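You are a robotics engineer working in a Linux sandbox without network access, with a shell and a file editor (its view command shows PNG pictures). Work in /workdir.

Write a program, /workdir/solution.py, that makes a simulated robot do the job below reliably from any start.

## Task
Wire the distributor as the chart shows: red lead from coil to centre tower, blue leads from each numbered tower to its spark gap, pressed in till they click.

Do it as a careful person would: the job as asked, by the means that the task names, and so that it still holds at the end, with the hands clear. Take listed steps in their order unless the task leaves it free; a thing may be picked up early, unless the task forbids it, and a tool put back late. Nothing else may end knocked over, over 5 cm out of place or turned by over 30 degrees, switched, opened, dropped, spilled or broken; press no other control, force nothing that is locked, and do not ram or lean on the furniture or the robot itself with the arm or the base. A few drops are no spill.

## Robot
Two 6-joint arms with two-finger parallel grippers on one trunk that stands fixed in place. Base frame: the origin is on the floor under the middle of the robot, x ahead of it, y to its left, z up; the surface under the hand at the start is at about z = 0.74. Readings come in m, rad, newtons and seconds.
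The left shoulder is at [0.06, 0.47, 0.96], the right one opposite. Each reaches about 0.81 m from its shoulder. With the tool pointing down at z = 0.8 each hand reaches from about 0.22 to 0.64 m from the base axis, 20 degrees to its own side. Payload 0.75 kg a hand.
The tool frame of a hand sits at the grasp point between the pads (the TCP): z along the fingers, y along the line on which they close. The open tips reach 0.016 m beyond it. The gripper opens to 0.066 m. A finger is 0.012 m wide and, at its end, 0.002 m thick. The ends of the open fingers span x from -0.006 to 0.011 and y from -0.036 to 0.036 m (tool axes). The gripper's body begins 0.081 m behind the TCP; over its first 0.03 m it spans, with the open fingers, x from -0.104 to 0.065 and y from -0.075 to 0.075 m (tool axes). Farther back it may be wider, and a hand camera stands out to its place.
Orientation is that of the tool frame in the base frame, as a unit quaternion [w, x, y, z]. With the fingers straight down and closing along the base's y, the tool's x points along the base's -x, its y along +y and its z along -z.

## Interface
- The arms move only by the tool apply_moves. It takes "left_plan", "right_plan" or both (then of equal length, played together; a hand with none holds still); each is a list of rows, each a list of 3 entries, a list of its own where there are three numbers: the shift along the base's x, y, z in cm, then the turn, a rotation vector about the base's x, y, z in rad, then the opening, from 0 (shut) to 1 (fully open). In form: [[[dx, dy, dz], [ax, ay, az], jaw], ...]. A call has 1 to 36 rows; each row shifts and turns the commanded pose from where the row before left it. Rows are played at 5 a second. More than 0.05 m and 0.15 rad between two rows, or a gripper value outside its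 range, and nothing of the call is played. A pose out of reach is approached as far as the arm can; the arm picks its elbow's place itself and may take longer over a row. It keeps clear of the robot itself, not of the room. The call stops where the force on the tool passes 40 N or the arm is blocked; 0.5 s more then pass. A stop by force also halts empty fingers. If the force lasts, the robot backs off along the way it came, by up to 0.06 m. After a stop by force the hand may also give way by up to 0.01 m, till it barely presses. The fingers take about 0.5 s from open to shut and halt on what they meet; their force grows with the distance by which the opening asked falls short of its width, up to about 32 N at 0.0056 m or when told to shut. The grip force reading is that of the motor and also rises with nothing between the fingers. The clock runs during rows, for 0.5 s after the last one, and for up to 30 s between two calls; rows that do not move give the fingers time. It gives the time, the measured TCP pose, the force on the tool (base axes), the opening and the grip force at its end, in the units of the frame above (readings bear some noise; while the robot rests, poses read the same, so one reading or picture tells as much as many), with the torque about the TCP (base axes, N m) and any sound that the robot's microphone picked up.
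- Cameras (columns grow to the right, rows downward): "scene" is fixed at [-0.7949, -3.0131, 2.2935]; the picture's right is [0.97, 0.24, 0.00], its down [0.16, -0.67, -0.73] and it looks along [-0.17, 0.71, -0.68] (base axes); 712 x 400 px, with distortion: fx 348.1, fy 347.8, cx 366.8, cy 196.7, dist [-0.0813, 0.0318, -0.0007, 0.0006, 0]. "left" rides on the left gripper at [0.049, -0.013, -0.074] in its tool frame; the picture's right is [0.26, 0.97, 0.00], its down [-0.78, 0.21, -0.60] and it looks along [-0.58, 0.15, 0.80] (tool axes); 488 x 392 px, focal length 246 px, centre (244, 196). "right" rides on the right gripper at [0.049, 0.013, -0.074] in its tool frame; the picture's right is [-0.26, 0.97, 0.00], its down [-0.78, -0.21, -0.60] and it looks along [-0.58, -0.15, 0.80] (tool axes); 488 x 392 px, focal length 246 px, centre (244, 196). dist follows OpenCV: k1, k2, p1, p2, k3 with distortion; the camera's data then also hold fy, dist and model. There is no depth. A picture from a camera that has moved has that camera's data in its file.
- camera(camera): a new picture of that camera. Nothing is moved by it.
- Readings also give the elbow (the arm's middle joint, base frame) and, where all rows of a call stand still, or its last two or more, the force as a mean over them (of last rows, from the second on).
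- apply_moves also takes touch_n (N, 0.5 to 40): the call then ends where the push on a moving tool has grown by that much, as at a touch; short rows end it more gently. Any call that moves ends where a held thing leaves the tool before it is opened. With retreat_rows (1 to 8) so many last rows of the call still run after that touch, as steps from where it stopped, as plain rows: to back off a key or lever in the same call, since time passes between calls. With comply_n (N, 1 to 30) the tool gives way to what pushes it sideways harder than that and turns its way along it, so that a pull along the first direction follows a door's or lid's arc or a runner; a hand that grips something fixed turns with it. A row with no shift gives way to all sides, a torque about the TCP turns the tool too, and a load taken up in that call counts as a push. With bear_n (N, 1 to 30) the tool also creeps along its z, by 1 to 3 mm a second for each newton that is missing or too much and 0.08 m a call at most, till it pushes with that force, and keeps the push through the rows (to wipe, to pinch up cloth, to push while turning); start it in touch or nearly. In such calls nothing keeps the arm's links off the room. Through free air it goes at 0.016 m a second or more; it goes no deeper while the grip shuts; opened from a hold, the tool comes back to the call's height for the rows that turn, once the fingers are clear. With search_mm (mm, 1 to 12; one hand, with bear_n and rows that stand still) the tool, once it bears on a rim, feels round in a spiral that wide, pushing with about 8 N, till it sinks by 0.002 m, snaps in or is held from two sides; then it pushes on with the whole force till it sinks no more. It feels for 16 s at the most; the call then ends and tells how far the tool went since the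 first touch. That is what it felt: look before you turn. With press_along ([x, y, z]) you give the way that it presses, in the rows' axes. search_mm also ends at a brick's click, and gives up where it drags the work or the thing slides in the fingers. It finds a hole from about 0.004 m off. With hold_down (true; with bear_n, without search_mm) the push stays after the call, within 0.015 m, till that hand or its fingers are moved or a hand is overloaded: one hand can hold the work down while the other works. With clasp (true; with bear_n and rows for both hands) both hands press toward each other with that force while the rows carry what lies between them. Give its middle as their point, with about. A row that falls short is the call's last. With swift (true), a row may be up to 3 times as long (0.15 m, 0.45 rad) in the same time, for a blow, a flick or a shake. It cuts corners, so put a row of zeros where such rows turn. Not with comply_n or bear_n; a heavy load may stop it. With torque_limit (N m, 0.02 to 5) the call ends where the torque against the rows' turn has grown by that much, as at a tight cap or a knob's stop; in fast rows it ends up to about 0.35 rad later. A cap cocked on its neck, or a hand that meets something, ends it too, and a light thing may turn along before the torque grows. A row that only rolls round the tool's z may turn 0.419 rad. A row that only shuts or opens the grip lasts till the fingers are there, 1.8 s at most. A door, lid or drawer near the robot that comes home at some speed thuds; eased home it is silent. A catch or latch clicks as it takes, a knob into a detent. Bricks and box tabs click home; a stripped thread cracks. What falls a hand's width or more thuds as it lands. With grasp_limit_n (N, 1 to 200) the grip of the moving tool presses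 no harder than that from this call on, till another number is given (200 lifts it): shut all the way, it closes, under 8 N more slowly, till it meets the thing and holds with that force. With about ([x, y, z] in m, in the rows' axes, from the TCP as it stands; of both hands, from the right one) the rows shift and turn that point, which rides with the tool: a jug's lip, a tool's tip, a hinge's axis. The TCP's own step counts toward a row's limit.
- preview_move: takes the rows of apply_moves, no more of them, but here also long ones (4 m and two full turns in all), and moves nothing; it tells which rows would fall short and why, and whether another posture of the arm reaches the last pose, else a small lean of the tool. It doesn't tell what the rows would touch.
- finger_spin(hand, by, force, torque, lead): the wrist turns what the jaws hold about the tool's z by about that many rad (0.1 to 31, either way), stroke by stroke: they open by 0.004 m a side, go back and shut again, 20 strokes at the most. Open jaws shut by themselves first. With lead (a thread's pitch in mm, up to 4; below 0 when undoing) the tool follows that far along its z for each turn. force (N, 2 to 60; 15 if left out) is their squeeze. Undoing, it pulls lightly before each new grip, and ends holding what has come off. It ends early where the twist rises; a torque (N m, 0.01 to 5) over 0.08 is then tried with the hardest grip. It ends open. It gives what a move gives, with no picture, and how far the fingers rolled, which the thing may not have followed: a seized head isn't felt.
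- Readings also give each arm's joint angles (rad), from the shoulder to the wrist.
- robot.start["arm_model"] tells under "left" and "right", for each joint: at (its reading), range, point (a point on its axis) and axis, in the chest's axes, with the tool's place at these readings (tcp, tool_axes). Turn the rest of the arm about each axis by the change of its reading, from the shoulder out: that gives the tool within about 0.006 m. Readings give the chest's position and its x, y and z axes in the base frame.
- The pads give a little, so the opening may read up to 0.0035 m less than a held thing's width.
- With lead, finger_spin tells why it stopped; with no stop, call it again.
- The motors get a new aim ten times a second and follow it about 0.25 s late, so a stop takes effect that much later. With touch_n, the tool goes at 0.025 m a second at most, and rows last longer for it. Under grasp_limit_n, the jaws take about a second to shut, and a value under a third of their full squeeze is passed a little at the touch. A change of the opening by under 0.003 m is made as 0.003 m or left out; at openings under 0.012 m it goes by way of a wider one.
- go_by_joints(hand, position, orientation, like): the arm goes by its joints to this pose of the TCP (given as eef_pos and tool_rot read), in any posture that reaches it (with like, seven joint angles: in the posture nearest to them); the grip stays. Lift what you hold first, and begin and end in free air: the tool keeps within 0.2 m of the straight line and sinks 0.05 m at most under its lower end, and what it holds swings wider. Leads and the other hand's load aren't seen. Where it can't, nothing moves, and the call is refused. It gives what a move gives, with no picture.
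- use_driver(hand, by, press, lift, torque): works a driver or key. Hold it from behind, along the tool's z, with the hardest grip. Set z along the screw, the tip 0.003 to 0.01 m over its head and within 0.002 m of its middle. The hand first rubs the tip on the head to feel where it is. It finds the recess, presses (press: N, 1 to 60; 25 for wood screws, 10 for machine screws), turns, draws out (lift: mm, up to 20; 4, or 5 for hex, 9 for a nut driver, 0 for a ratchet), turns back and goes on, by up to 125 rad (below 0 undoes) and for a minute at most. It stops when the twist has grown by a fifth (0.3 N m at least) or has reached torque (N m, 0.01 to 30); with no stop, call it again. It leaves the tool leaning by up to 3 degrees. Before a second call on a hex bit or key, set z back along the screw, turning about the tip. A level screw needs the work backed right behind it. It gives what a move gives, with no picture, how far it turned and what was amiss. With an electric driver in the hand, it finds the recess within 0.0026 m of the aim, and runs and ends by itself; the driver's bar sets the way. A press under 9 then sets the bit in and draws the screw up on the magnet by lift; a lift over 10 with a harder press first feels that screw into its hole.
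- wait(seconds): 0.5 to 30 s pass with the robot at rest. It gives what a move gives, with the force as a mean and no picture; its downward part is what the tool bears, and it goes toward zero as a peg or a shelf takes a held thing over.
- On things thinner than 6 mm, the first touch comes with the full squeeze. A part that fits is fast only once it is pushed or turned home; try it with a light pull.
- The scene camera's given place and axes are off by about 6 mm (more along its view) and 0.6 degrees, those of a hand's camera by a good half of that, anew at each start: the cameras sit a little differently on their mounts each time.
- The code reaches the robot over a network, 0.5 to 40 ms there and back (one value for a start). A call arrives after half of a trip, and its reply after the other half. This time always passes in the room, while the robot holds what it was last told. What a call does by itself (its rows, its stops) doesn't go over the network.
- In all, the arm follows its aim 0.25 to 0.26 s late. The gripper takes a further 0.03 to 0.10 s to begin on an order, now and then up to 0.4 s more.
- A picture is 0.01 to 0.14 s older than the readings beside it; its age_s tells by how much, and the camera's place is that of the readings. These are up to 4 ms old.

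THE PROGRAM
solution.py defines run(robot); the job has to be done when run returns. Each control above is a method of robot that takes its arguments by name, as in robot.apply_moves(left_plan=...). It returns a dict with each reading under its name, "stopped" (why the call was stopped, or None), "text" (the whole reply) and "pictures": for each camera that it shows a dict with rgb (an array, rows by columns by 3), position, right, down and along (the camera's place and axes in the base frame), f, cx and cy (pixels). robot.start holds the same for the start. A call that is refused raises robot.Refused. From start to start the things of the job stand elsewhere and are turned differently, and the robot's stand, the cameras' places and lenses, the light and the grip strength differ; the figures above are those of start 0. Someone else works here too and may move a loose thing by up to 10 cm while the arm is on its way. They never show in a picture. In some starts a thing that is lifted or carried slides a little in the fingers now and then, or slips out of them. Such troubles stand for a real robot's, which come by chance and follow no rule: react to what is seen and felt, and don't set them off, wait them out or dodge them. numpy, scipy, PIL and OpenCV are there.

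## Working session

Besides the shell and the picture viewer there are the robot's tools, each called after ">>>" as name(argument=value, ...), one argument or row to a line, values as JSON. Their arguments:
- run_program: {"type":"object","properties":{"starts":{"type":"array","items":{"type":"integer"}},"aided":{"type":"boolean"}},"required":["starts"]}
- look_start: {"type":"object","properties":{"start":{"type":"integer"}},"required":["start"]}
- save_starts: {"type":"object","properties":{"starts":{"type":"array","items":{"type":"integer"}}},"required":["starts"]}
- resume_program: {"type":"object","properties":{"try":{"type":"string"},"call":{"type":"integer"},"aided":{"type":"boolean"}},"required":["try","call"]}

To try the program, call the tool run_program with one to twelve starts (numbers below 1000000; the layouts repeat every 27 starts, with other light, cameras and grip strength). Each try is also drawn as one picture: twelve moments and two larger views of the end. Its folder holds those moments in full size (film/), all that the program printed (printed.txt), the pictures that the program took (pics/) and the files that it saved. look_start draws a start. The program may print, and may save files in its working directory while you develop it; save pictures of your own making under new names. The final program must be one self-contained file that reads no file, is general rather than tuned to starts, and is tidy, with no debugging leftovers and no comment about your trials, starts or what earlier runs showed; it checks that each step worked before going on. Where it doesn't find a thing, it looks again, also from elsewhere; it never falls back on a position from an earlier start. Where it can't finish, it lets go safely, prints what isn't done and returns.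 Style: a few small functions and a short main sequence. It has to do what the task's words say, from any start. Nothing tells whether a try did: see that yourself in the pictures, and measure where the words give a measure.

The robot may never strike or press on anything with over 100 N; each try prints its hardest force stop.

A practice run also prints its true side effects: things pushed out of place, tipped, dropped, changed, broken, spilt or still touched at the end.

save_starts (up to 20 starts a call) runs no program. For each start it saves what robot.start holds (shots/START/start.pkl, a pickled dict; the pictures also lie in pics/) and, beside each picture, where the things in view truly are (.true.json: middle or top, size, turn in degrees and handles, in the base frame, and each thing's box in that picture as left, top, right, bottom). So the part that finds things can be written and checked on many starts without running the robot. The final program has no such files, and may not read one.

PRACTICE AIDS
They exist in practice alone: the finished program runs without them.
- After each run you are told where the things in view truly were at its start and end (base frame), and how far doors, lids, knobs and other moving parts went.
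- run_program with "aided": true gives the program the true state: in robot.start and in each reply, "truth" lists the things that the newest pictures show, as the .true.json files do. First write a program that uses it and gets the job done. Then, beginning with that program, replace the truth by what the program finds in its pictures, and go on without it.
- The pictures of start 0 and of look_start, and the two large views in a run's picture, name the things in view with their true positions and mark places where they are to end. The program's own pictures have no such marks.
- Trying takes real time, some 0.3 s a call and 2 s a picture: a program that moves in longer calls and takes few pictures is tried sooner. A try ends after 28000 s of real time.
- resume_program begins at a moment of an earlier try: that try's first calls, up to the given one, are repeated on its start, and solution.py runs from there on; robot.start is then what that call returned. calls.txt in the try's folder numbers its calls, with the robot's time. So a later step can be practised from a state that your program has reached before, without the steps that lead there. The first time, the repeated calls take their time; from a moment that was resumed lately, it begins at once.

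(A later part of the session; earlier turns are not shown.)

```bash
cd /workdir && cat src/g_grip.py
```

```text
# ---------------------------------------------------------------- holding a boot

TILT = 38 * DEG        # the fingers slant toward the pin, so that the camera sees it and the hand clears the posts
TILTS = np.array([22, 30, 38]) * DEG
BENDS = np.arange(-50, 51) * DEG
GRIP_AT = 0.032        # from the pin's tip
LOOP_AT = 0.225        # how far a lying blue lead reaches from its pins


def grip_pose(boot, toward, tilt, depth=None):
    """The tool pose that takes a boot from a given side; the boot's axis passes depth beyond the TCP."""
    depth = depth or 0.008 + 0.003 * ramp(boot.axis[2], 0.7, 0.4)
    toward = unit(toward - (toward @ boot.axis) * boot.axis)
    z = np.cos(tilt) * toward - np.sin(tilt) * boot.axis
    x = -np.cos(tilt) * boot.axis - np.sin(tilt) * toward
    return boot.at(GRIP_AT) - depth * z, np.c_[x, np.cross(z, x), z]


def carried(boot, point, axes):
    return Boot(point + axes @ boot.tip, axes @ boot.axis, boot.colour, boot.tail @ axes.T)


def in_tool(boot, point, axes):
    return Boot((boot.tip - point) @ axes, boot.axis @ axes, boot.colour, boot.tail @ axes)


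def carry_pose(held, tip, axis, toward):
    """The tool pose that gives the held boot this place and axis, with the hand looking toward a direction."""
    forward = unit(np.cross(EY, held.axis))
    forward *= np.sign(forward[2])
    axes = np.c_[toward, np.cross(axis, toward), axis] @ np.c_[forward, np.cross(held.axis, forward), held.axis].T
    return tip - axes @ held.tip, axes


def upright_pose(held, tip, heading):
    return carry_pose(held, tip, EZ, level(heading))


def refind(view, boot, spread, belief, least=0.45, others=()):
    """Finds a boot again near where it is expected, without taking one of the others for it."""
    sight = unit(boot.at(0.027) - view.eye)
    across = unit(np.cross(boot.axis, sight))
    count = int(spread / 0.002)
    middles = grid(boot.at(0.027), (across * 0.002, count), (np.cross(sight, across) * 0.002, count), (sight * 0.008, 1))
    guesses = best_boots(view, middles, fan(boot.axis, sight, 5 * DEG, 3 + count // 4), 0.08, 3)
    guesses = [Boot(guess.tip, guess.axis, boot.colour) for guess in guesses] + [boot]
    fits = [guess.fitted([view], belief) for guess in guesses]
    fits = [fit for fit in fits if fit.agree >= least and not any(fit.overlaps(other, view.eye) for other in others)]
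    if not fits:
        raise Trouble("the boot is not where it was expected")
    return max(fits, key=lambda fit: fit.agree - np.linalg.norm(fit.at(0.027) - boot.at(0.027)) * 5)


def measure_held(arm, view, pin_free=True):
    """Where the boot sits in the fingers now. A pull on the cable can pivot it there, which only a free pin shows."""
    if not arm.has_boot():
        raise Trouble("there is no boot between the fingers")
    point, axes = arm.seen_pose(view)
    last, fits = carried(arm.held, point, axes), []
    for swing in np.array([0, -15, 15, -30, 30] if pin_free else [0]) * DEG:
        before = last.moved(np.r_[0, 0, 0, swing * axes[:, 1]])

        def belief(boot):
            return np.r_[(boot.at(GRIP_AT) - point) @ axes[:, 1] / 0.003, (boot.at(0.027) - before.at(0.027)) / 0.003,
                         (boot.axis - before.axis) @ axes / ([0.1, 0.03, 0.1] if swing else 0.03)]

        with suppress(Trouble):
            fits.append(refind(view, before, 0.012, belief, least=0.25))
    if not fits:
        raise Trouble("the boot in the fingers can't be made out")
    boot = max(fits, key=lambda fit: fit.agree - 0.6 * np.linalg.norm(fit.axis - last.axis))
    if np.linalg.norm(boot.axis - last.axis) > .09: note('pivot', round(np.arcsin(-boot.axis @ axes[:, 2]) / DEG), boot.agree, fits[0].agree)
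    arm.held = in_tool(boot, point, axes)
    return boot


def shut_on(arm, boot, pose):
    """Shuts the fingers on a boot that lies between them, and checks the grip; one with the fingertips only is taken anew."""
    opening = arm.opening
    for _ in range(3):
        arm.grip(0)
        arm.held, arm.taken_at = in_tool(boot, *pose), arm.pose()
        arm.held.tip[1] = 0
        boot = measure_held(arm, arm.look())
        grip = arm.held.at(GRIP_AT) - 0.01 * EZ
        note('held', (grip / MM + 10 * EZ).round(1), arm.held.axis, arm.width / MM)
        if abs(grip @ arm.held.axis) > 0.007:
            break
        if grip[2] < 0.005:
            return
        arm.release(opening)
        arm.shift(0.8 * pose[1] @ (grip * [1, 0, 1]))
        pose = arm.pose()
    raise Trouble("the boot sits badly in the fingers")


# ---------------------------------------------------------------- boots that lie on the table

def lying(boot):
    return [boot.axis[2] / 0.08, (boot.at(0.027)[2] - TABLE - 0.008) / 0.006]


def clutter(view, boot):
    """How much lies across the boot or where the fingers have to go."""
    maps, across = colour_maps(view), unit(np.cross(EZ, boot.axis))
    beside = [grid(boot.at(0.028) + 0.0145 * side * across, (boot.axis * 0.003, 4), (across * 0.002, 1)) for side in (1, -1)]
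    upon = grid(boot.at(0.025), (boot.axis * 0.002, 10))
    return (sum(sample(maps, view.project(spots)[None])[0][:, [0, 2, 3]].max(axis=1).mean() for spots in beside)
            + 3 * sample(maps, view.project(upon)[None])[0][:, 2:].max(axis=1).mean())


def blue_beside(bench, view, boot):
    """How much blue cable lies on and round a boot; the board's plate is blue too, and left out."""
    spots = grid(boot.at(0.027), (boot.axis * 0.003, 10), (unit(np.cross(EZ, boot.axis)) * 0.003, 4))
    return (sample(colour_maps(view), view.project(spots)[None])[0][:, 3] * (bench.clearances(spots) > 0.015)).mean()


def cable_fan(view, boot):
    """For each of BENDS, how much cable lies on a line that leaves the boot at that angle."""
    lines = [boot.at(0.054) + np.outer(np.arange(0.01, 0.15, 0.004), level(bearing(boot.axis) + angle)) for angle in BENDS]
    cable = sample(colour_maps(view), view.project(np.array(lines) * [1, 1, 0] + (TABLE + 0.004) * EZ))
    return np.convolve(cable[..., 2 if boot.colour == "red" else 3].sum(axis=1), [1, 2, 1], "same")


def lying_boots_in(bench, view, centre):
    for guess in best_boots(view, grid(centre, (EX * 0.003, 80), (EY * 0.003, 90)), fan(EX, EZ, 10 * DEG, 18), 0.2, 10):
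        boot = guess.fitted([view], lying, (3, 2, 2))
        if boot.agree > 0.5 and bench.clearances(boot.at(0.027)[None])[0] > 0:
            boot.clutter, boot.cable = clutter(view, boot), cable_fan(view, boot)
            boot.tangled = boot.colour == "red" and blue_beside(bench, view, boot) > 0.05
            yield boot


def boots_on_table(bench, arm, x=0.22):
    """Looks over the table on this arm's side and before the board."""
    boots, distinct = [], []
    arm.opening = FULL_OPENING
    for offset in (0.46, 0.31, 0.14):
        y = np.clip(bench.board.origin[1] + offset * arm.side, -0.52, 0.52)
        bench.travel(arm, *bench.nearly(arm, np.array([x, y, 1.02]), tool_axes(0, 4 * DEG)), 2)
        boots += lying_boots_in(bench, arm.look(), np.array([x + 0.15, y, TABLE + 0.009]))
    for boot in sorted(boots, key=lambda b: -b.agree):
        same = [other for other in distinct if np.linalg.norm(boot.at(0.027) - other.at(0.027)) < 0.013]
        if same:
            same[0].cable = np.maximum(same[0].cable, boot.cable)
        else:
            distinct.append(boot)
    return distinct


Lie = namedtuple("Lie", "fellow side bend untidy crossed")    # side of the fellow boot and bend of the lead are positive to the left


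def how_they_lie(boots):
    """Pairs the boots by their places; gives for each how its lead lies."""
    def mismatch(pair):
        a, b = pair
        gap = b.tip - a.tip
        return abs(np.linalg.norm(gap) - 0.044) / 0.02 + abs(gap @ unit(a.axis + b.axis)) / 0.015 + np.linalg.norm(a.axis - b.axis) / 0.2

    def leg(boot):
        return boot.at(np.arange(0, 0.21, 0.01)[:, None])

    lies = {}
    for a, b in sorted(combinations(boots, 2), key=mismatch):
        if a.colour == b.colour and a not in lies and b not in lies and np.linalg.norm(a.tip - b.tip) < 0.12:
            crossed = any(cdist((leg(a) + leg(b)) / 2, leg(other)).min() < 0.02 for other in boots if other not in (a, b))
            for one, other in ((a, b), (b, a)):
                side = np.sign(np.cross(one.axis, other.at(0.04) - one.at(0.04))[2])
                lies[one] = Lie(other, side, BENDS[(a.cable + b.cable).argmax()], min(mismatch((a, b)), 4), crossed)
    return {boot: lies.get(boot, Lie(None, 0, 0, 4, True)) for boot in boots}


def table_grip(boot, tilt):
    """The grip on a lying boot that brings the fingertips just down to the table."""
    return grip_pose(boot, -EZ, tilt, 0.016 + 0.006 * np.tan(abs(tilt)) - 0.0075 / np.cos(tilt))


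def pick_up(bench, arm, boot, tilt, others):
    """Takes hold of a boot on the table; the fingers go down midway between it and its neighbours."""
    gap = min([np.linalg.norm(other.at(s) - boot.at(GRIP_AT)) for other in others if other is not boot
               for s in (0.015, 0.025, 0.035)] + [0.03])
    point, axes = table_grip(boot, tilt)
    arm.opening = 0.05
    bench.travel(arm, *bench.nearly(arm, point + 0.15 * EZ, axes), 2)
    for height, spread, arm.opening in ((0.07, 0.016, 0.05), (0.025, 0.008, max(gap - 0.002, 0.021))):
        arm.go(point + height * EZ, axes, 1, 0.004)
        boot = refind(arm.look(), boot, spread, lying)
        point, axes = table_grip(boot, tilt)
    arm.go(point + 0.012 * EZ, axes, 0.5, 0.0015)
    arm.shift(point - arm.pose()[0])
    shut_on(arm, boot, (point, axes))


def draped(bench, boot):
    """Whether a lying boot's lead may reach onto the board."""
    return bench.clearances(np.array([boot.at(s) for s in np.arange(0, 0.2, 0.02)]) + 0.035 * EZ).min() < 0.02


def lift_lead(bench, arm, boot, crossed):
    """Draws the lead out from under what may lie on it, unless it could catch on a post, and lifts it;
    one that lay across another is lifted so high that the other slides off."""
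    point, axes = arm.pose()
    drawn = point - np.clip(point[0] - 0.27, 0, 0.08) * level(bearing(boot.axis))
    if not draped(bench, boot) and all(bench.room(*arm.balls(spot + 0.025 * EZ, axes, arm.width)) > 0.01 for spot in np.linspace(point, drawn, 4)):
        point = drawn
        arm.go(*bench.nearly(arm, point + 0.025 * EZ, axes), 0.6, 0.02)
    arm.go(*bench.nearly(arm, point + 0.05 * EZ, axes), 0.6, 0.02)
    bench.travel(arm, *bench.easiest(arm, [(abs(x - 0.33) * 20, (np.array([x, point[1], 0.98]), axes))
                                           for x in np.arange(0.2, 0.5, 0.02)])[1], 1.2)
    if crossed:
        aloft = np.array([0.3, bench.board.origin[1] + 0.31 * arm.side, 1.16])
        bench.travel(arm, *bench.nearly(arm, aloft, tool_axes(0, -25 * DEG)))


def put_down(bench, arm):
    """Lays the held lead on the freest part of the table on this arm's side; set down steeply, its legs don't cross.
    One that is slung over the gripper's rail is rolled off it and set down flat."""
    def crowding(tip):
        mine = grid(tip + [0.1, 0.035 * bench.side, 0], (EX * 0.025, 4), (EY * 0.0175, 2 if bench.side else 4))
        gaps = [np.linalg.norm(mine - boot.at(s), axis=1).min() for boot in bench.lying for s in np.arange(0, 0.22, 0.02)]
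        aside = (mine[:, 1] - bench.board.origin[1]) * arm.side
        return (5 * ramp(min(gaps, default=1), 0.04, 0) + 0.3 * sum(gap < 0.015 for gap in gaps) + abs(tip[0] - 0.26) * 10
                + abs(aside.min() - 0.26) + 30 * ramp(aside.min(), 0.2, 0.16) + 1000 * max(aside.max() + 0.08 - TABLE_EDGES[1], 0))

    tips = [np.array([x, y, TABLE + 0.013]) for x in (0.22, 0.26, 0.3, 0.34) for y in np.arange(0, 0.57, 0.02) * arm.side
            if x > bench.board.origin[0] - TABLE_EDGES[0] + 0.01]
    _, (point, axes), tip = bench.easiest(arm, [(crowding(tip), carry_pose(arm.held, tip, EX, -EZ), tip) for tip in tips])
    slopes = [(-slope / 20, turn(-EY * slope * DEG)) for slope in ([0] if bench.slung else range(0, 76, 15))]
    if bench.slung:
        arm.move(np.clip(arm.q - [0, 0, 0, 0, 0, 1.6 * bench.slung], JOINT_LOW, JOINT_HIGH), 2)
    for height in (0.2, 0.06):
        above = tip + [0, -0.015 * bench.side, height]
        bench.travel(arm, *bench.easiest(arm, [(cost, carry_pose(arm.held, above, spin[:, 0], -spin[:, 2])) for cost, spin in slopes])[1], 1.2)
    arm.go(*bench.nearly(arm, point + 0.015 * EZ, axes), 1, 0.008)
    arm.go(point, axes, 0.7, 0.02)
    bench.choice = "boot", arm.place(arm.held.tip)
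    arm.release(0.03)
    arm.go(*bench.nearly(arm, point + 0.12 * EZ, axes), 1, 0.03)


# ---------------------------------------------------------------- a lead that is caught under the chart

def pinned(bench, arm, boot):
    """Whether a lying boot's lead reaches the chart and its two legs vanish there."""
    along, loop = unit(bench.chart[1] - bench.chart[0]), boot.at(LOOP_AT) * [1, 1, 0] + (TABLE + 0.004) * EZ
    offset = loop - bench.chart[:2].mean(axis=0)
    if (boot.colour == "red" or abs(offset @ along) > 0.245 or np.cross(offset, along)[2] < -0.045
            or not bench.aim_at(arm, loop, bearing(boot.axis), 0, 0.3)):
        return False
    view = arm.look()
    patches = cv2.connectedComponents(np.uint8(colour_maps(view)[..., 3] > 0.1))[1]
    arc = view.project(loop - 0.055 * np.array(fan(level(bearing(boot.axis)), EZ, DEG, 75)))
    met = patches[tuple(np.clip(arc, 0, view.size - 1).astype(int).T[::-1])]
    met = np.max([np.roll(met, step) for step in range(5)], axis=0)
    legs = met[(met > 0) & (np.diff(met, prepend=0) != 0)]
    note('chart legs', legs)
    return len(legs) == len(set(legs)) > 1


@contextmanager
def chart_held(bench, arm):
    """Holds the chart by its edge, and gives the way in which it may be pulled. Fingers that have to come
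    at a slant would turn it, so they shut only till it jams, and the pull has to wedge it in further."""
    foot, top = bench.chart[[1, 2] if arm is bench.left else [0, 3]]
    inward, down = unit(bench.chart[0] - bench.chart[1]) * arm.side, unit(foot - top)
    point, square = foot - 0.125 * down + 0.02 * inward - 0.012 * EX, np.c_[down, np.cross(inward, down), inward] @ turn(EY * 0.2)
    slant, axes = min(((slant, turn(EZ * slant * arm.side) @ square) for slant in np.arange(6, 38, 2) * DEG),
                      key=lambda way: arm.solve(point + 0.002 * EX, way[1]) is None)
    bench.watcher, arm.opening = arm, FULL_OPENING
    bench.travel(arm, point - 0.08 * inward - 0.01 * EX, axes)
    try:
        arm.go(point, axes, 0.6)
        arm.grip(0.02)
        arm.grip(0, grasp_limit_n=6)
        w = arm.width
        arm.grip(arm.width - 0.0045 if slant > 15 * DEG else 0, grasp_limit_n=200)
        note('chart', round(slant / DEG), w / MM, arm.width / MM, arm.squeeze)
        if arm.width < 0.0015:
            raise Trouble("the fingers missed the chart")
        yield unit(inward + (0.5 if slant > 15 * DEG else 0.12) * np.cross(inward, EZ) * arm.side)
    finally:
        arm.command([])
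        arm.go(point, axes, 0.6, 1)
        arm.grip(FULL_OPENING)
        arm.go(point - 0.08 * axes[:, 2], axes, 1, 0.03)
    bench.dismiss_watcher()


def tug(arm, point, axes, way):
    """Pulls ever harder, circling a little, till what held the lead gives way; tells how far it has come."""
    distance, most = 0.01, 0
    for step in range(36):
        wiggle = 0.02 * (EZ - turn(way * step * np.pi / 2) @ EZ) * (most > 8 or EZ)
        arm.go(point + distance * way + wiggle, axes, 0.4, 1)
        arm.command([], rest=5)
        pull = -arm.force @ way
        note('drawn', round(distance / MM), round(pull))
        if pull < 0.5 * most - 2 or pull < 3 and distance > 0.05:
            return distance
        distance, most = distance + np.clip(0.0015 * (13 + 0.25 * step - pull), 0, 0.015), max(most, pull)
    return 0


def unpin(bench, arm, boot):
    """Draws a lead sideways out from under the chart by its outer boot, while the other hand holds the chart."""
    pick_up(bench, arm, boot, TILTS[0], bench.lying)
    (point, axes), loop = arm.pose(), arm.place(arm.held.at(LOOP_AT))
    with chart_held(bench, bench.other(arm)) as way:
        note('chart way', way)
        spins = [turn(EZ * share * wrap(bearing(way) - bearing(point - loop))) for share in (0, 1 / 3, 2 / 3, 1)]
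        arc = [(loop + spin @ (point - loop) + 0.01 * EZ, spin @ axes) for spin in spins]
        gained = 0
        with suppress(Trouble):
            for pose in arc:
                arm.go(*pose, 0.6, 0.03)
            gained = tug(arm, *arc[-1], way)
        for point, axes in arc[:0:-1]:
            with suppress(Trouble):
                arm.go(point + gained * way, axes, 0.6, 0.03)
        arm.release(0.03)
    arm.go(*bench.nearly(arm, arm.pose()[0] + 0.12 * EZ, axes), 1, 0.03)
    bench.park(bench.other(arm))
    bench.park(arm)


# ---------------------------------------------------------------- boots that hang or lean anywhere

def loose_boots_in(bench, view, centre, radius, colour, known):
    """What one view shows of boots near a point, other than those known."""
    ahead = level(bearing(centre - view.eye))
    sight, across, count = unit(centre - view.eye), np.cross(EZ, ahead), int(radius / 0.003)
    middles = grid(centre, (sight * 0.025, count // 9), (across * 0.003, count), (np.cross(sight, across) * 0.003, count))
    middles = middles[(np.linalg.norm(middles - centre, axis=1) < radius) & (middles[:, 2] > TABLE - 0.01)]
    axes = [unit(axis + slant * sight) for axis in fan(across, sight, 9 * DEG, 20) for slant in (0, -0.8)]
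    guesses = [guess for guess in best_boots(view, middles, axes, 0.1, 24)
               if guess.colour == colour and not any(guess.overlaps(boot, view.eye) for boot in known)]
    boots = []
    for guess in guesses[:8]:
        boot = guess.fitted([view], lambda b: (b.axis - guess.axis) / 0.4)
        boot.score, boot.eye, boot.pixel = likeness(view, boot), view.eye, view.project(boot.at(0.03))
        boots.append(boot)
    return [boot for boot in boots if boot.score > 0.6]


def triangulated(first, second):
    """The boot in space that fits two sightings best, scored by them and by how well they agree."""
    def misses(step):
        boot = first.moved(step)
        return np.concatenate([np.cross(unit(seen.at(s) - seen.eye), boot.at(s) - seen.eye) / 0.007
                               for seen in (first, second) for s in (0.002, 0.052)] + [step[3:] * 0.2])

    fit = least_squares(misses, np.zeros(6), x_scale=[0.01] * 3 + [0.3] * 3, max_nfev=20)
    boot = first.moved(fit.x)
    boot.score = first.score + second.score - np.linalg.norm(fit.fun)
    return boot


def locate(bench, views, centre, radius, colour, known):
    """Takes one view after another till two of them agree on a loose boot; else gives a plain single sighting, or None."""
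    def merit(boot):
        witnesses = sum(boot.overlaps(other, other.eye) and boot.axis @ other.axis > 0.6 for other in seen)
        return boot.score + 0.4 * max(witnesses - 2, 0)

    def best(boots, least):
        boots = [boot for boot in boots if merit(boot) > least and np.linalg.norm(boot.at(0.027) - centre) < radius
                 and bench.room(boot.at(0.027)[None], 0) > 0
                 and all(np.linalg.norm(boot.at(0.027) - other.at(0.027)) > 0.012 for other in known)]
        return max(boots, key=lambda boot: merit(boot) - 4 * np.linalg.norm(boot.at(0.027) - centre), default=None)

    taken, seen, pairs, boot = [], [], [], None
    for view in views:
        new = loose_boots_in(bench, view, centre, radius, colour, known)
        for a, b in product(seen, new):
            if np.linalg.norm(a.pixel - b.pixel) < 2.5:    # what keeps its place in the picture is background
                a.score = b.score = -9
        pairs += [triangulated(a, b) for a, b in product(seen, new) if unit(a.tip - a.eye) @ unit(b.tip - b.eye) < 0.97]
        taken, seen = taken + [view], seen + new
        note('seen', [(round(b.score, 2), round(b.agree, 2)) for b in new], 'pairs', sorted([round(b.score, 2) for b in pairs])[::-1][:3])
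        if boot := best(pairs, max(2.6 - 0.2 * len(taken), 1.6)):
            boot.tail = trace_cable(boot, taken)
            break
    return boot or best(seen, 1.3)


def find_loose(bench, arm, centre, radius, colour, heading):
    """Looks for a loose boot near a point; one found from afar is looked at again from nearby."""
    def views():
        for veer, pitch in ((20, 48), (-20, 48), (0, 15), (55, 45), (-55, 45)):
            if bench.aim_at(arm, centre, heading + veer * DEG, pitch * DEG - (radius > 0.15) * 0.4, 0.12 + np.clip(radius, 0.07, 0.2)):
                yield bench.close_look(arm)

    bench.use(arm)
    boot = locate(bench, views(), centre, radius, colour, bench.seated() + bench.lying)
    if boot and radius > 0.15:
        return find_loose(bench, arm, boot.at(0.027), 0.07, colour, heading) or boot
    return boot


def usual_grip(tilt=TILT):
    """A boot as it is meant to sit in the fingers, in the tool's frame."""
    upright = Boot(np.zeros(3), EZ)
    return in_tool(upright, *grip_pose(upright, EX, tilt, 0.01))


def usual_free_boot(held, colour, side):
    """Where the free boot of a lead without kinks hangs, in the tool's frame; side is 1 for left of the hand."""
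    aside, drop = (0.045, 0.03) if colour == "red" else (0.058, 0.08)
    return Boot(held.tip + aside * side * EY - drop * held.axis, held.axis + 0.2 * side * EY, colour)


def showing_pose(bench, arm, tip, degrees):
    return bench.easiest(arm, [(5 * abs(veer), upright_pose(arm.held, tip, bench.heading(arm, degrees) + veer))
                               for veer in np.arange(-2, 3) * 0.1])[1]


def shown_boot(bench, arm, tip, headings, drop):
    """Turns the upright lead before the other hand's camera; gives a boot that hangs from it, in the tool's frame."""
    point, axes = upright_pose(arm.held, tip, bench.heading(arm, 55))

    def views():
        for pose in (showing_pose(bench, arm, tip, degrees) for degrees in headings):
            if arm.solve(*pose) is not None:
                bench.travel(arm, *pose)
                view, (now, turned) = bench.other(arm).look(), arm.pose()
                view.eye, view.axes = point + axes @ ((view.eye - now) @ turned), axes @ turned.T @ view.axes
                yield view

    boot = locate(bench, views(), tip - drop * EZ, 0.16 + 0.6 * drop, arm.held.colour, [carried(arm.held, point, axes)])
    return boot and in_tool(boot, point, axes)


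def free_boot(bench, arm):
    """How the held lead's other boot hangs, or None. A kinked lead flops over, and is held higher to be seen."""
    measure_held(arm, arm.look())
    watcher = bench.watcher = bench.other(arm)
    tip = min((np.array([x, bench.board.origin[1] + 0.24 * arm.side, 0.94]) for x in (0.32, 0.28, 0.36, 0.4, 0.24)),
              key=lambda tip: round(sum(bench.strain(arm, *showing_pose(bench, arm, tip, degrees), arm.width) for degrees in (55, 95))))
    bench.travel(arm, *showing_pose(bench, arm, tip, 55))
    any(bench.aim_at(watcher, tip - 0.02 * EZ, bench.heading(watcher, 75), 42 * DEG, distance) for distance in (0.28, 0.36))
    boot = shown_boot(bench, arm, tip, (55, 95, 20), 0) or shown_boot(bench, arm, tip + 0.14 * EZ, (20, 55, 95, 120, 75), 0.17)
    bench.dismiss_watcher()
    U = upright_pose(arm.held, 0 * EZ, 0)[1]; note('free', *([(U @ (boot.at(.027) - arm.held.at(.027)) / MM).round(), (U @ boot.axis).round(2)] if boot else ['unseen']))
    return boot


Grip = namedtuple("Grip", "cost arm toward tilt opening")


def approach_cost(bench, arm, boot, point, axes, opening):
    """How awkward a pose is on the way to a loose boot; a hand that touches the cable pushes the boot away."""
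    centres, radii = arm.balls(point, axes, opening)
    gap = (cdist(boot.tip + boot.tail[1:], centres) - radii).min(initial=1)
    return bench.strain(arm, point, axes, opening, 0.009) + 5 * ramp(gap, 0.012, -0.008)


def loose_grip(bench, boot, onward, step=6):
    """The best way to take a loose boot; onward gives for each arm and slant what follows: its cost and heading."""
    best = Grip(200, bench.left, EX, TILT, 0.028)
    for (arm, tilt), (later, heading) in sorted(onward.items(), key=lambda item: item[1]):
        for toward in fan(unit(np.cross(boot.axis, [0.6, 0.8, 0.001])), boot.axis, step * DEG, 180 // step):
            point, axes = grip_pose(boot, toward, tilt)
            for opening, extra in ((0.028, 0), (0.022, 1.5)):
                cost = later + extra + np.linalg.norm(toward - level(heading)) + 3 * bench.failures(arm.name, toward, 0.3)
                cost += 200 * (axes[2, 2] > 0.1)
                for back, share, most in ((0, 1, 100), (0.028, 0.5, 20), (0.06, 0.3, 20)):
                    if cost < best.cost:
                        cost += share * min(most, approach_cost(bench, arm, boot, point - back * axes[:, 2], axes,
                                                                opening + 0.2 * max(back - 0.028, 0)))
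                if cost < best.cost:
                    best = Grip(cost, arm, toward, tilt, opening)
    return best


def take_loose(bench, boot, grip):
    """Closes in on a loose boot by sight, and once more if it gives way, and takes it."""
    cost, arm, toward, tilt, opening = grip
    note('take', arm.name[0], (bench.board.local(boot.at(0.027)) / MM).round(), boot.axis.round(2), 'cost', cost, 'h', round(bearing(toward) / DEG), toward[2], round(tilt / DEG), round(opening / MM), (boot.tail[3::4] / MM).round().tolist())
    bench.use(arm)
    bench.choice, error = (arm.name, toward), np.zeros(3)
    for distance, spread, arm.opening in ((0.085, 0.02, 0.055), (0.055, 0.016, 0.04), (0.028, 0.012, opening), (0.008, 0.008, opening)):
        point, axes = grip_pose(boot, toward, tilt)
        point, axes = bench.nearly(arm, point - distance * axes[:, 2], axes)
        if distance > 0.03 and arm.solve(point + error, axes) is None:
            continue
        bench.need_room(arm, point, axes, arm.opening)
        bench.travel(arm, point + error, axes, 1.2, 0.12 * distance)
        view, before = bench.close_look(arm), boot
        error = arm.pose()[0] - arm.seen_pose(view)[0]
        with suppress(Trouble):
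            boot = refind(view, boot, spread, lambda b: np.r_[(b.axis - before.axis) / 0.1, (b.tip - before.tip) / (0.7 * spread)],
                          0.38, bench.seated())
            note('refound', (bench.board.local(boot.at(0.027)) / MM).round(), boot.axis.round(2), boot.agree, (error / MM).round())
        if distance < 0.03 and np.linalg.norm(boot.axis - before.axis) < 0.08:
            break
    point, axes = grip_pose(boot, toward, tilt)
    bench.need_room(arm, point, axes, 0.02)
    arm.go(*bench.nearly(arm, point + error, axes, 0.02), 0.5, 0.0025)
    shut_on(arm, boot, (point, axes))
```

```bash
cd /workdir && cat src/a_head.py src/h_plug.py dev/tail.py; cat mk.sh
```

```text
"""Wires the distributor test board: coil to centre tower, and each numbered tower to its spark gap.

The arms' readings are too coarse for a 7 mm hole, so every fine move is measured in the picture of the
hand that makes it: outline models of the board and of a boot are fitted to the picture's edges.
Lengths are in metres unless a table says mm.
"""
import re
from collections import namedtuple
from contextlib import contextmanager, suppress
from functools import cached_property, lru_cache
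from itertools import combinations, product

import cv2
import numpy as np
from scipy.optimize import least_squares
from scipy.spatial.distance import cdist
from scipy.spatial.transform import Rotation

MM = 0.001
DEG = np.pi / 180
TABLE = 0.74
EX, EY, EZ = np.eye(3)


class Trouble(Exception):
    """A step did not work."""


# ---------------------------------------------------------------- geometry

def turn(vector):
    return cv2.Rodrigues(np.asarray(vector, float))[0]


def turn_of(matrix):
    return Rotation.from_matrix(matrix).as_rotvec()


def unit(v):
    return v / np.linalg.norm(v, axis=-1, keepdims=True)


def level(angle):
    return np.array([np.cos(angle), np.sin(angle), 0.0])


def bearing(v):
    return np.arctan2(v[1], v[0])


def wrap(angle):
    return (angle + np.pi) % (2 * np.pi) - np.pi


def tool_axes(heading, pitch):
    """Fingers straight down at pitch 0; they point along the heading as the pitch grows."""
    return turn(EZ * heading) @ turn(-EY * pitch) @ np.diag([-1.0, 1.0, -1.0])


def fan(axis, about, step, count):
    """A direction, turned about another by so many steps either way."""
    return [turn(unit(about) * step * k) @ axis for k in range(-count, count + 1)]


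def grid(centre, *steps):
    """Points around a centre; each further argument is a step vector and how many steps to go either way."""
    points = centre[None]
    for vector, count in steps:
        points = (points[:, None] + np.arange(-count, count + 1)[:, None] * vector).reshape(-1, 3)
    return points



# ---------------------------------------------------------------- plugging a boot in

Entry = namedtuple("Entry", "cost socket heading way rise", defaults=[0])    # rise keeps a low-hanging free boot off the table


def way_back(point, entry, distance):
    """A point on the way out from a socket: first off the boot, then along the entry's way."""
    return point - 0.02 * level(entry.heading) - distance * level(entry.way) + (0.007 + 0.2 * distance) * EZ


def entries(bench, arm, held, name, headings=None):
    """For each heading of the hand at a socket, how awkward it is and the best way to come and go."""
    widest, veers = (30, [0]) if name == "tower 1" else (115, [0, 0.5, -0.5, 1, -1])    # the red lead is in the way at tower 1
    feet = [bench.board.socket(other) for other in bench.plugged if other.startswith("gap") or other in bench.lead.sockets]
    for heading in bench.heading(arm, np.arange(-10, widest + 1, 5)) if headings is None else headings:
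        point, axes = upright_pose(held, bench.board.socket(name) - PIN * EZ, heading)
        cost = max(bench.strain(arm, point + z * EZ, axes, 0.022) for z in (0, 0.03)) + 3 * bench.failures(name, heading, 0.2)
        cost += 4 * ramp(arm.stretch(point, axes), 0.57, 0.6)
        cost += 8 * (name == "tower 2" and arm is bench.right)    # its fingers wedge against the centre boot
        cost += 6 * max([((point - foot) @ level(heading) > 0.06) * ramp(abs((point - foot) @ axes[:, 1]), 0.077, 0.057)
                         for foot in feet], default=0)    # the gripper's rail must not get caught behind a lead
        ways = [Entry(cost, name, heading, heading + veer) for veer in veers]
        yield ways[0] if cost > 20 else min(entry._replace(cost=cost + 0.3 * abs(entry.way - heading) + sum(
            min(bench.strain(arm, way_back(point, entry, distance), axes, 0.024), 12) / 4 for distance in (0.02, 0.045, 0.07, 0.1)))
            for entry in ways)


def onward_costs(bench, arms, name):
    """For each arm and slant of the grip, how awkward a socket is to reach and from which heading."""
    costs = {}
    for arm in arms:
        for tilt in TILTS:
            entry = min(entries(bench, arm, usual_grip(tilt), name))
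            costs[arm, tilt] = entry.cost + 0.7 * ((TILT - tilt) / (8 * DEG)) ** 2 + (arm is not bench.busy), entry.heading
    return costs


def screening(view, boot):
    """How much of a boot's lower half a blue cable hides."""
    spots = grid(boot.at(0.016), (boot.axis * 0.002, 4), (unit(np.cross(boot.axis, boot.tip - view.eye)) * 0.002, 3))
    return sample(colour_maps(view), view.project(spots)[None])[0, :, 3].mean()


def watch_socket(bench, arm, name):
    """Sets the other hand's camera to look at a socket across this hand's line of sight, where there is room for that."""
    watcher, top, choices = bench.other(arm), bench.board.socket(name), []
    (centres, radii), watcher.opening = arm.balls(*arm.pose(), arm.width), FULL_OPENING
    for heading in bench.heading(watcher, np.arange(-10, 121, 6)):
        for pitch, distance in ((56, 0.22), (46, 0.22), (36, 0.22), (56, 0.28), (46, 0.28), (36, 0.28)):
            pose = watcher.watch_pose(top, heading, pitch * DEG, distance)
            sight = top + 0.004 * EZ - np.outer(np.arange(0.02, 0.2, 0.006), tool_axes(heading, (pitch + 17) * DEG)[:, 2])
            clear = min(bench.clearances(sight).min(), (cdist(sight, centres) - radii).min())
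            to_cables = cdist(bench.board.local(sight), obstacles(bench.plugged)[1]).min(initial=1)
            apart = (cdist(watcher.balls(*pose, FULL_OPENING)[0], centres) - radii).min()
            choices.append((8 * (level(heading) @ level(bearing(arm.pose()[1][:, 2]))) ** 2 + 6 * ramp(clear, 0.008, 0)
                            + 3 * ramp(to_cables, 0.022, 0.01) + 10 * ramp(apart, 0.08, 0.04) + 15 * (distance - 0.22), pose, heading))
    for _ in range(3):
        cost, pose, heading = bench.easiest(watcher, choices, 0.02)
        if cost + bench.strain(watcher, *pose, FULL_OPENING, 0.02) > 8:
            return
        bench.watcher, choices = watcher, [choice for choice in choices if abs(choice[2] - heading) > 3 * DEG]
        with suppress(Trouble):
            bench.travel(watcher, *pose, 2)
        S = screening(bench.close_look(watcher), Boot(top, EZ)); note('watch', cost, round(heading / DEG), S)
        if S < 0.12:
            return


def seen_across(boot, view, side):
    """Corrects a held boot's range, and its slant toward its own hand's camera, by a view from the side."""
    sight, grip = level(bearing(boot.tip - view.eye)), boot.at(GRIP_AT)
    guesses = [Boot(boot.tip + a * sight, grip - boot.tip + (b - a) * sight, boot.colour)
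               for a in np.arange(-12, 13, 3) * MM for b in (-1.5 * MM, 1.5 * MM)]
    return max((guess.fitted([view, side], lambda fit: np.r_[(fit.at(GRIP_AT) - grip) / 0.003, (fit.axis - boot.axis) / 0.15], (3, 2, 2))
                for guess in guesses), key=lambda fit: fit.agree)


def pin_offset(bench, arm, name, pin_free=False):
    """From the socket's mouth to the pin's tip, and the turn that would set the boot upright."""
    view = bench.close_look(arm)
    boot = measure_held(arm, view, pin_free and not bench.watcher)
    if bench.watcher and (side := bench.close_look(bench.watcher)).agree > 60 and screening(side, boot) < 0.3:
        note('  one', ((boot.tip - bench.board.socket(name)) / MM).round(1), (boot.axis[:2] / DEG).round(1), int(side.agree))
        boot = seen_across(boot, view, side)
        arm.held = in_tool(boot, *arm.seen_pose(view))
    if view.agree < 10:
        raise Trouble(f"the {name} can't be made out")
    offset = boot.tip - bench.board.socket(name)
    if offset[2] < -6 * MM and sample(colour_maps(view), view.project(boot.at(0.002))[None, None])[0, 0, 1] > 0.8:
        offset[:2] = 0.012 * unit(view.eye - boot.tip)[:2]    # brass that shows below the mouth is before the post
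    note('  off', (offset / MM).round(1), (boot.axis[:2] / DEG).round(1), int(view.agree), boot.agree)
    return offset, np.cross(boot.axis, EZ)


def hover(bench, arm, name):
    """Brings the pin just above the socket's mouth, with the boot upright; gives its height."""
    for attempt in range(9):
        offset, spin = pin_offset(bench, arm, name, True)
        swing = arm.jacobian(arm.held.tip)[:, 1]
        miss, upright = offset - 0.004 * swing / swing[2], np.linalg.norm(spin) < (1.5 + 0.5 * attempt) * DEG
        if attempt == 8 or upright and np.hypot(*miss[:2]) < (1 + 0.1 * attempt) * MM and abs(miss[2]) < 2.5 * MM:
            return offset[2]
        if offset[2] < 1 * MM:
            if attempt == 0 or np.linalg.norm(arm.force) > 15:
                arm.relax()
            arm.shift((0.006 - offset[2]) * EZ, arm.held.tip)
        elif upright:
            arm.shift(-miss * (1 if attempt < 3 else 0.7), arm.held.tip)
        else:
            arm.lean(spin, arm.held.tip)


def enter(bench, arm, name):
    """Sets the pin lightly on the socket and nudges it, by sight, till it has dropped into the hole."""
    for _ in range(4):
        arm.lower(hover(bench, arm, name) + 0.007, arm.held.tip)
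        note('lowered')
        for nudges in range(6):
            offset, spin = pin_offset(bench, arm, name)
            aside = np.hypot(*offset[:2])
            if offset[2] < -1.4 * MM and aside < min(-offset[2] - 0.3 * MM, 3.5 * MM):
                return offset, spin
            if aside > 5 * MM or offset[2] < -5 * MM or nudges == 5:
                break
            arm.shift(np.r_[-1.3 * offset[:2], -0.0015 - max(offset[2], 0)], arm.held.tip)
    raise Trouble(f"the pin did not find the {name}")


def press(arm, most):
    """Pushes straight down, ever harder and giving way to the sides, till just after the boot has snapped in."""
    start, snaps, forces = arm.q, arm.snaps, []
    with suppress(Trouble):
        for _ in range(16):
            last = arm.snaps > snaps
            step = arm.jacobian(arm.held.tip).T @ np.r_[0.5 * arm.force[:2], np.clip(arm.force[2] - most, -4, 0)] / STIFFNESS
            step[3:] += 0.3 * (start - arm.q)[3:]
            arm.command([step / 2] * 2)
            forces.append(f'{arm.force[2]:.0f}/{np.hypot(*arm.force[:2]):.0f}/{(arm.pose(start)[0] - arm.pose()[0])[2] / MM:.0f}' + '*' * (arm.snaps > snaps))
            if last or arm.pose(start)[0][2] - arm.pose()[0][2] > 0.018:
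                break
    arm.relax()
    note('  press', *forces)


def grip_higher(arm):
    """Moves the fingers back up a boot that stands in its socket, if they have slid down it."""
    short = 0.006 - (TIPS - arm.held.at(PIN)) @ arm.held.axis
    if short > 0.002:
        note('higher', short / MM)
        arm.grip(0.021)
        before = arm.pose()[0]
        arm.shift(short * EZ)
        arm.held = Boot(arm.held.tip - (arm.pose()[0] - before)[2] * arm.held.axis, arm.held.axis, arm.held.colour)
        arm.grip(0)


def push_home(bench, arm, name):
    """Enters and presses till the boot has been heard to snap in and is seen to sit deep, or is seen to sit on its post."""
    watch_socket(bench, arm, name)
    snaps, (offset, spin) = arm.snaps, pin_offset(bench, arm, name, True)
    for most in (30, 34, 36, 37):
        if offset[2] > -6 * MM or np.hypot(*offset[:2]) > 9 * MM:
            offset, spin = enter(bench, arm, name)
        else:
            grip_higher(arm)
        if np.linalg.norm(spin) > 1.2 * DEG:
            arm.lean(spin, arm.held.tip)
        press(arm, most)
        offset, spin = pin_offset(bench, arm, name)
        if offset[2] < (-10 if arm.snaps > snaps else -13) * MM and np.hypot(*offset[:2]) < 9 * MM and (arm.snaps > snaps or most > 30):
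            return
    raise Trouble(f"the boot did not snap into the {name}")


def withdraw(bench, arm, entry, distance):
    """Draws the hand back along an entry's way. Where a lead hooks an end of its rail, as lead 1 would on the way from
    its tower, it turns out of the loop; where one is wound round it, it rolls to either side to let that slide off."""
    (point, axes), gone, roll, hooks = arm.pose(), 0, 0, 0
    while hooks < 6:
        start, hooked = point + 0.05 * (roll * axes[:, 1] + abs(roll) * EZ), True
        pose = bench.nearly(arm, way_back(start, entry, gone), axes @ turn(EZ * roll))
        if gone > (0.1 if roll else 0.04) and bench.strain(arm, *pose, arm.opening) > 20:
            return
        with suppress(Trouble):
            arm.go(*pose, 1, 1)
            hooked = np.linalg.norm(arm.force) > 11 and gone > 0
        if hooks or hooked or entry.socket == 'tower 1': note('hooked' if hooked else '  out', gone, roll, (arm.force @ arm.pose()[1]).round(), arm.torque[2], round(bearing(arm.pose()[1][:, 2]) / DEG))
        side = int(entry.socket == "tower 1" and 0.02 < gone < 0.05 and not hooks)
        if hooked:
            side = np.sign(arm.torque[2]) * (abs(arm.torque[2]) > 0.032 * np.linalg.norm(arm.force))
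        if side:
            spin, hook = turn(EZ * 0.28 * side), axes @ np.array([0, -0.07 * side, -0.089])
            point, axes = point + hook - spin @ hook + 0.01 * side * axes[:, 1], spin @ axes
        elif hooked:
            roll = -1.15 * roll or -0.6 * arm.side
        elif gone >= (0.15 if hooks else distance):
            return
        gone, hooks = max(gone - 0.035, 0.01) if hooked else gone + 0.016, hooks + hooked
    raise Trouble("a lead has hooked the hand")


def face_lead(bench, arm, goal):
    """Where the lead is beside the hand and has to go over to its other side, first turns so that it passes before the fingers."""
    (point, axes), anchor = arm.pose(), bench.anchor()
    heading = bearing(axes[:, 2] - axes[:, 0])
    aside = wrap(bearing(anchor - point) - heading)
    if abs(aside) > 75 * DEG and aside * ((anchor - goal[0]) @ goal[1][:, 1]) < 0:
        heading += 0.6 * np.sign(aside)
        pose = bench.nearly(arm, *upright_pose(arm.held, anchor + 0.03 * EZ - 0.085 * level(heading), heading))
        note('face', round(aside / DEG), round(heading / DEG), bench.strain(arm, *pose, arm.width))
        if bench.strain(arm, *pose, arm.width) < 8:
            bench.travel(arm, *pose)


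def bring(bench, arm, entry):
    """Carries the held boot to just above a socket; gives the entry as it was made."""
    name, top, height = entry.socket, bench.board.socket(entry.socket), 0.024 + entry.rise
    point, axes = upright_pose(arm.held, top + height * EZ, entry.heading)
    if bench.anchor() is not None:
        face_lead(bench, arm, (point, axes))
    bench.travel(arm, *bench.nearly(arm, way_back(point, entry, 0.11), axes))
    arm.feel_slack()
    measure_held(arm, bench.close_look(arm))
    entry = min(entries(bench, arm, arm.held, name, entry.heading + np.arange(-3, 4) * 3 * DEG),
                key=lambda other: other.cost + 3 * abs(other.heading - entry.heading))
    note('entry', name, 'cost', entry.cost, 'h', round(entry.heading / DEG), 'w', round(entry.way / DEG))
    if entry.cost > 30:
        raise Trouble(f"the hand can't get at the {name} with the boot as it is held")
    point, axes = upright_pose(arm.held, top + height * EZ, entry.heading)
    for distance in (0.055, 0):
        arm.go(*bench.nearly(arm, way_back(point, entry, distance), axes), 1, 0.012)
    arm.go(*upright_pose(arm.held, top + 0.009 * EZ, entry.heading), 0.6, 0.005)
    note('  force', arm.force)
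    return entry


def plug(bench, arm, entry):
    """Plugs the held boot into a socket, lets go of it and draws back."""
    bench.choice = entry.socket, entry.heading
    if np.linalg.norm(arm.place(arm.held.at(0.008)) - bench.board.socket(entry.socket)) > 0.012:
        entry = bring(bench, arm, entry)
    bench.doubtful = arm, entry.socket
    push_home(bench, arm, entry.socket)
    bench.plugged, bench.doubtful = bench.plugged + (entry.socket,), None
    arm.release(0.024)
    bench.dismiss_watcher()
    withdraw(bench, arm, entry, 0.15 if bench.anchor() is None else 0.05)

# ---- development only
import pickle, sys, traceback
np.set_printoptions(precision=3, suppress=True, linewidth=220, floatmode='maxprec')
LOG = []; CALLS = [0]; TRUTH = [None]; VIEWS = []
def fmt(x):
    if isinstance(x, np.ndarray): return str(x.round(1 if np.abs(x).max(initial=0) > 1.5 else 3))
    if isinstance(x, (float, np.floating)): return f'{x:.2f}'
    if isinstance(x, (list, tuple)): return '(' + ' '.join(map(fmt, x)) + ')'
    return str(x)
OUT = open('notes.txt', 'w')
def note(*a):
    OUT.write(f'c{CALLS[0]} p{len(LOG) - 1} ' + ' '.join(map(fmt, a)) + '\n'); OUT.flush()
class Spy:
    def __init__(s, robot): s.robot = robot; s.start = robot.start; s.Refused = robot.Refused
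    def __getattr__(s, k):
        def f(**kw):
            CALLS[0] += 1; r = getattr(s.robot, k)(**kw); TRUTH[0] = r.get('truth')
            extra = [l[:260] for l in r['text'].split('\n') if not l.startswith(('left_', 'right_', 'chest', 'time', 'head', 'stops so far')) and 'joints allow' not in l and l != 'heard: snap']
            if k == 'camera': s.last = r['pictures'][kw['camera']]
            elif extra or r['stopped']: note('!!', 'snap' in r['text'], [e.replace('out of reach, approached as far as the arm can', 'oor').replace('(the readings are from after the stop)', '') for e in extra])
            return r
        return f
_look = Arm.look
def look(self):
    if len(LOG) > 480: raise RuntimeError('budget')
    v = _look(self); rgb = self.robot.last['rgb']
    LOG.append(dict(jpg=cv2.imencode('.jpg', rgb, [1, 97])[1], arm=self.name, tag=sys._getframe(1).f_code.co_name + '/' + sys._getframe(2).f_code.co_name, eye0=v.eye, axes0=v.axes, f=v.f,
                    reading=self.reading, errors=self.errors, mount=self.mount, truth=TRUTH[0], call=CALLS[0], width=self.width, fits=[], view=v.__dict__,
                    board=None if BENCH[0].board is None else (*BENCH[0].board.origin[:2], BENCH[0].board.yaw)))
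    v.log = LOG[-1]
    for old in LOG[:-6]:
        if 'view' in old: d = old.pop('view'); old.update(eye=d['eye'], axes=d['axes'])
    return v
Arm.look = look
_fitted = Boot.fitted
def fitted(self, views, *a, **k):
    b = _fitted(self, views, *a, **k); views[0].log['fits'].append((b.tip, b.axis, b.agree)); return b
Boot.fitted = fitted
BENCH = [None]
_init = Bench.__init__
def init(self, robot): BENCH[0] = self; _init(self, robot)
Bench.__init__ = init
STATES = {}
TRIES = 12
def mark(bench, lead):
    arm = getattr(bench, lead.hand); note('=====', LEADS.index(lead), len(bench.plugged), arm.reply['time'])
    keep = lambda o, skip: {k: v for k, v in o.__dict__.items() if k not in skip}; e = bench.expected
    STATES[CALLS[0]] = dict(lead=LEADS.index(lead), board=(*bench.board.origin[:2], bench.board.yaw), plugged=bench.plugged, expected=e and (e.tip, e.axis, e.colour),
        lying=[(b.tip, b.axis, b.colour) for b in bench.lying], arms={n: pickle.loads(pickle.dumps(keep(getattr(bench, n), ('robot', 'reply', 'held')))) for n in ('left', 'right')})
    pickle.dump(STATES, open('states.pkl', 'wb'))
def oops(trouble):
    tb = traceback.extract_tb(sys.exc_info()[2]); note('OOPS', str(trouble)[:60], '/'.join(f.name for f in tb[1:])); A = BENCH[0].busy; note('  at', (BENCH[0].board.local(A.pose()[0]) / MM).round(), A.pose()[1][:, 2], A.q.round(2), A.force, A.torque)
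    bench = BENCH[0]; arm = bench.busy; other = bench.left if arm is bench.right else bench.right
    if np.linalg.norm(other.pose()[0] - bench.park_pose(other)[0]) < .05 and np.linalg.norm(arm.pose()[0] - bench.board.origin) < .3:
        with suppress(Trouble):
            bench.aim_at(other, bench.board.world(np.array([-.02, 0, .15])), bench.heading(other, 65), 45 * DEG, .45); observe(other); bench.travel(other, *bench.park_pose(other), 2)
def observe(arm): arm.look(); note('observed')
def resumed(robot):
    import base64
    st = pickle.loads(base64.b64decode(RESUME)); bench = Bench(robot); bench.board = Board(*st['board']); bench.plugged = st['plugged']; bench.lying = [Boot(*b) for b in st['lying']]
    bench.expected = st['expected'] and Boot(*st['expected'])
    for n, d in st['arms'].items(): getattr(bench, n).__dict__.update(d)
    bench.busy = getattr(bench, LEADS[st['lead']].hand)
    for lead in LEADS[st['lead']:st['lead'] + COUNT]: wire(bench, lead)
    print(bench.plugged)
_run = resumed if 'RESUME' in globals() else run
def run(robot):
    try: _run(Spy(robot))
    except Exception: note('EXC', repr(sys.exc_info()[1])[:150], [f.name for f in traceback.extract_tb(sys.exc_info()[2])][2:], traceback.extract_tb(sys.exc_info()[2])[-1].lineno); print(repr(sys.exc_info()[1])[:150])
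    for old in LOG:
        if 'view' in old: d = old.pop('view'); old.update(eye=d['eye'], axes=d['axes'])
    pickle.dump(LOG, open('log.pkl', 'wb'))
#!/bin/bash
# mk.sh [RUN call count]
cd /workdir && cat src/[a-y]_*.py > solution.py
if [ -n "$1" ]; then python -c "
import pickle,base64,sys
print('RESUME = %r\nCOUNT = ${3:-5}' % base64.b64encode(pickle.dumps(pickle.load(open('runs/$1/states.pkl','rb'))[$2])))" >> solution.py; fi
cat dev/tail.py >> solution.py && python -m py_compile solution.py && python dev/lint.py && date
```

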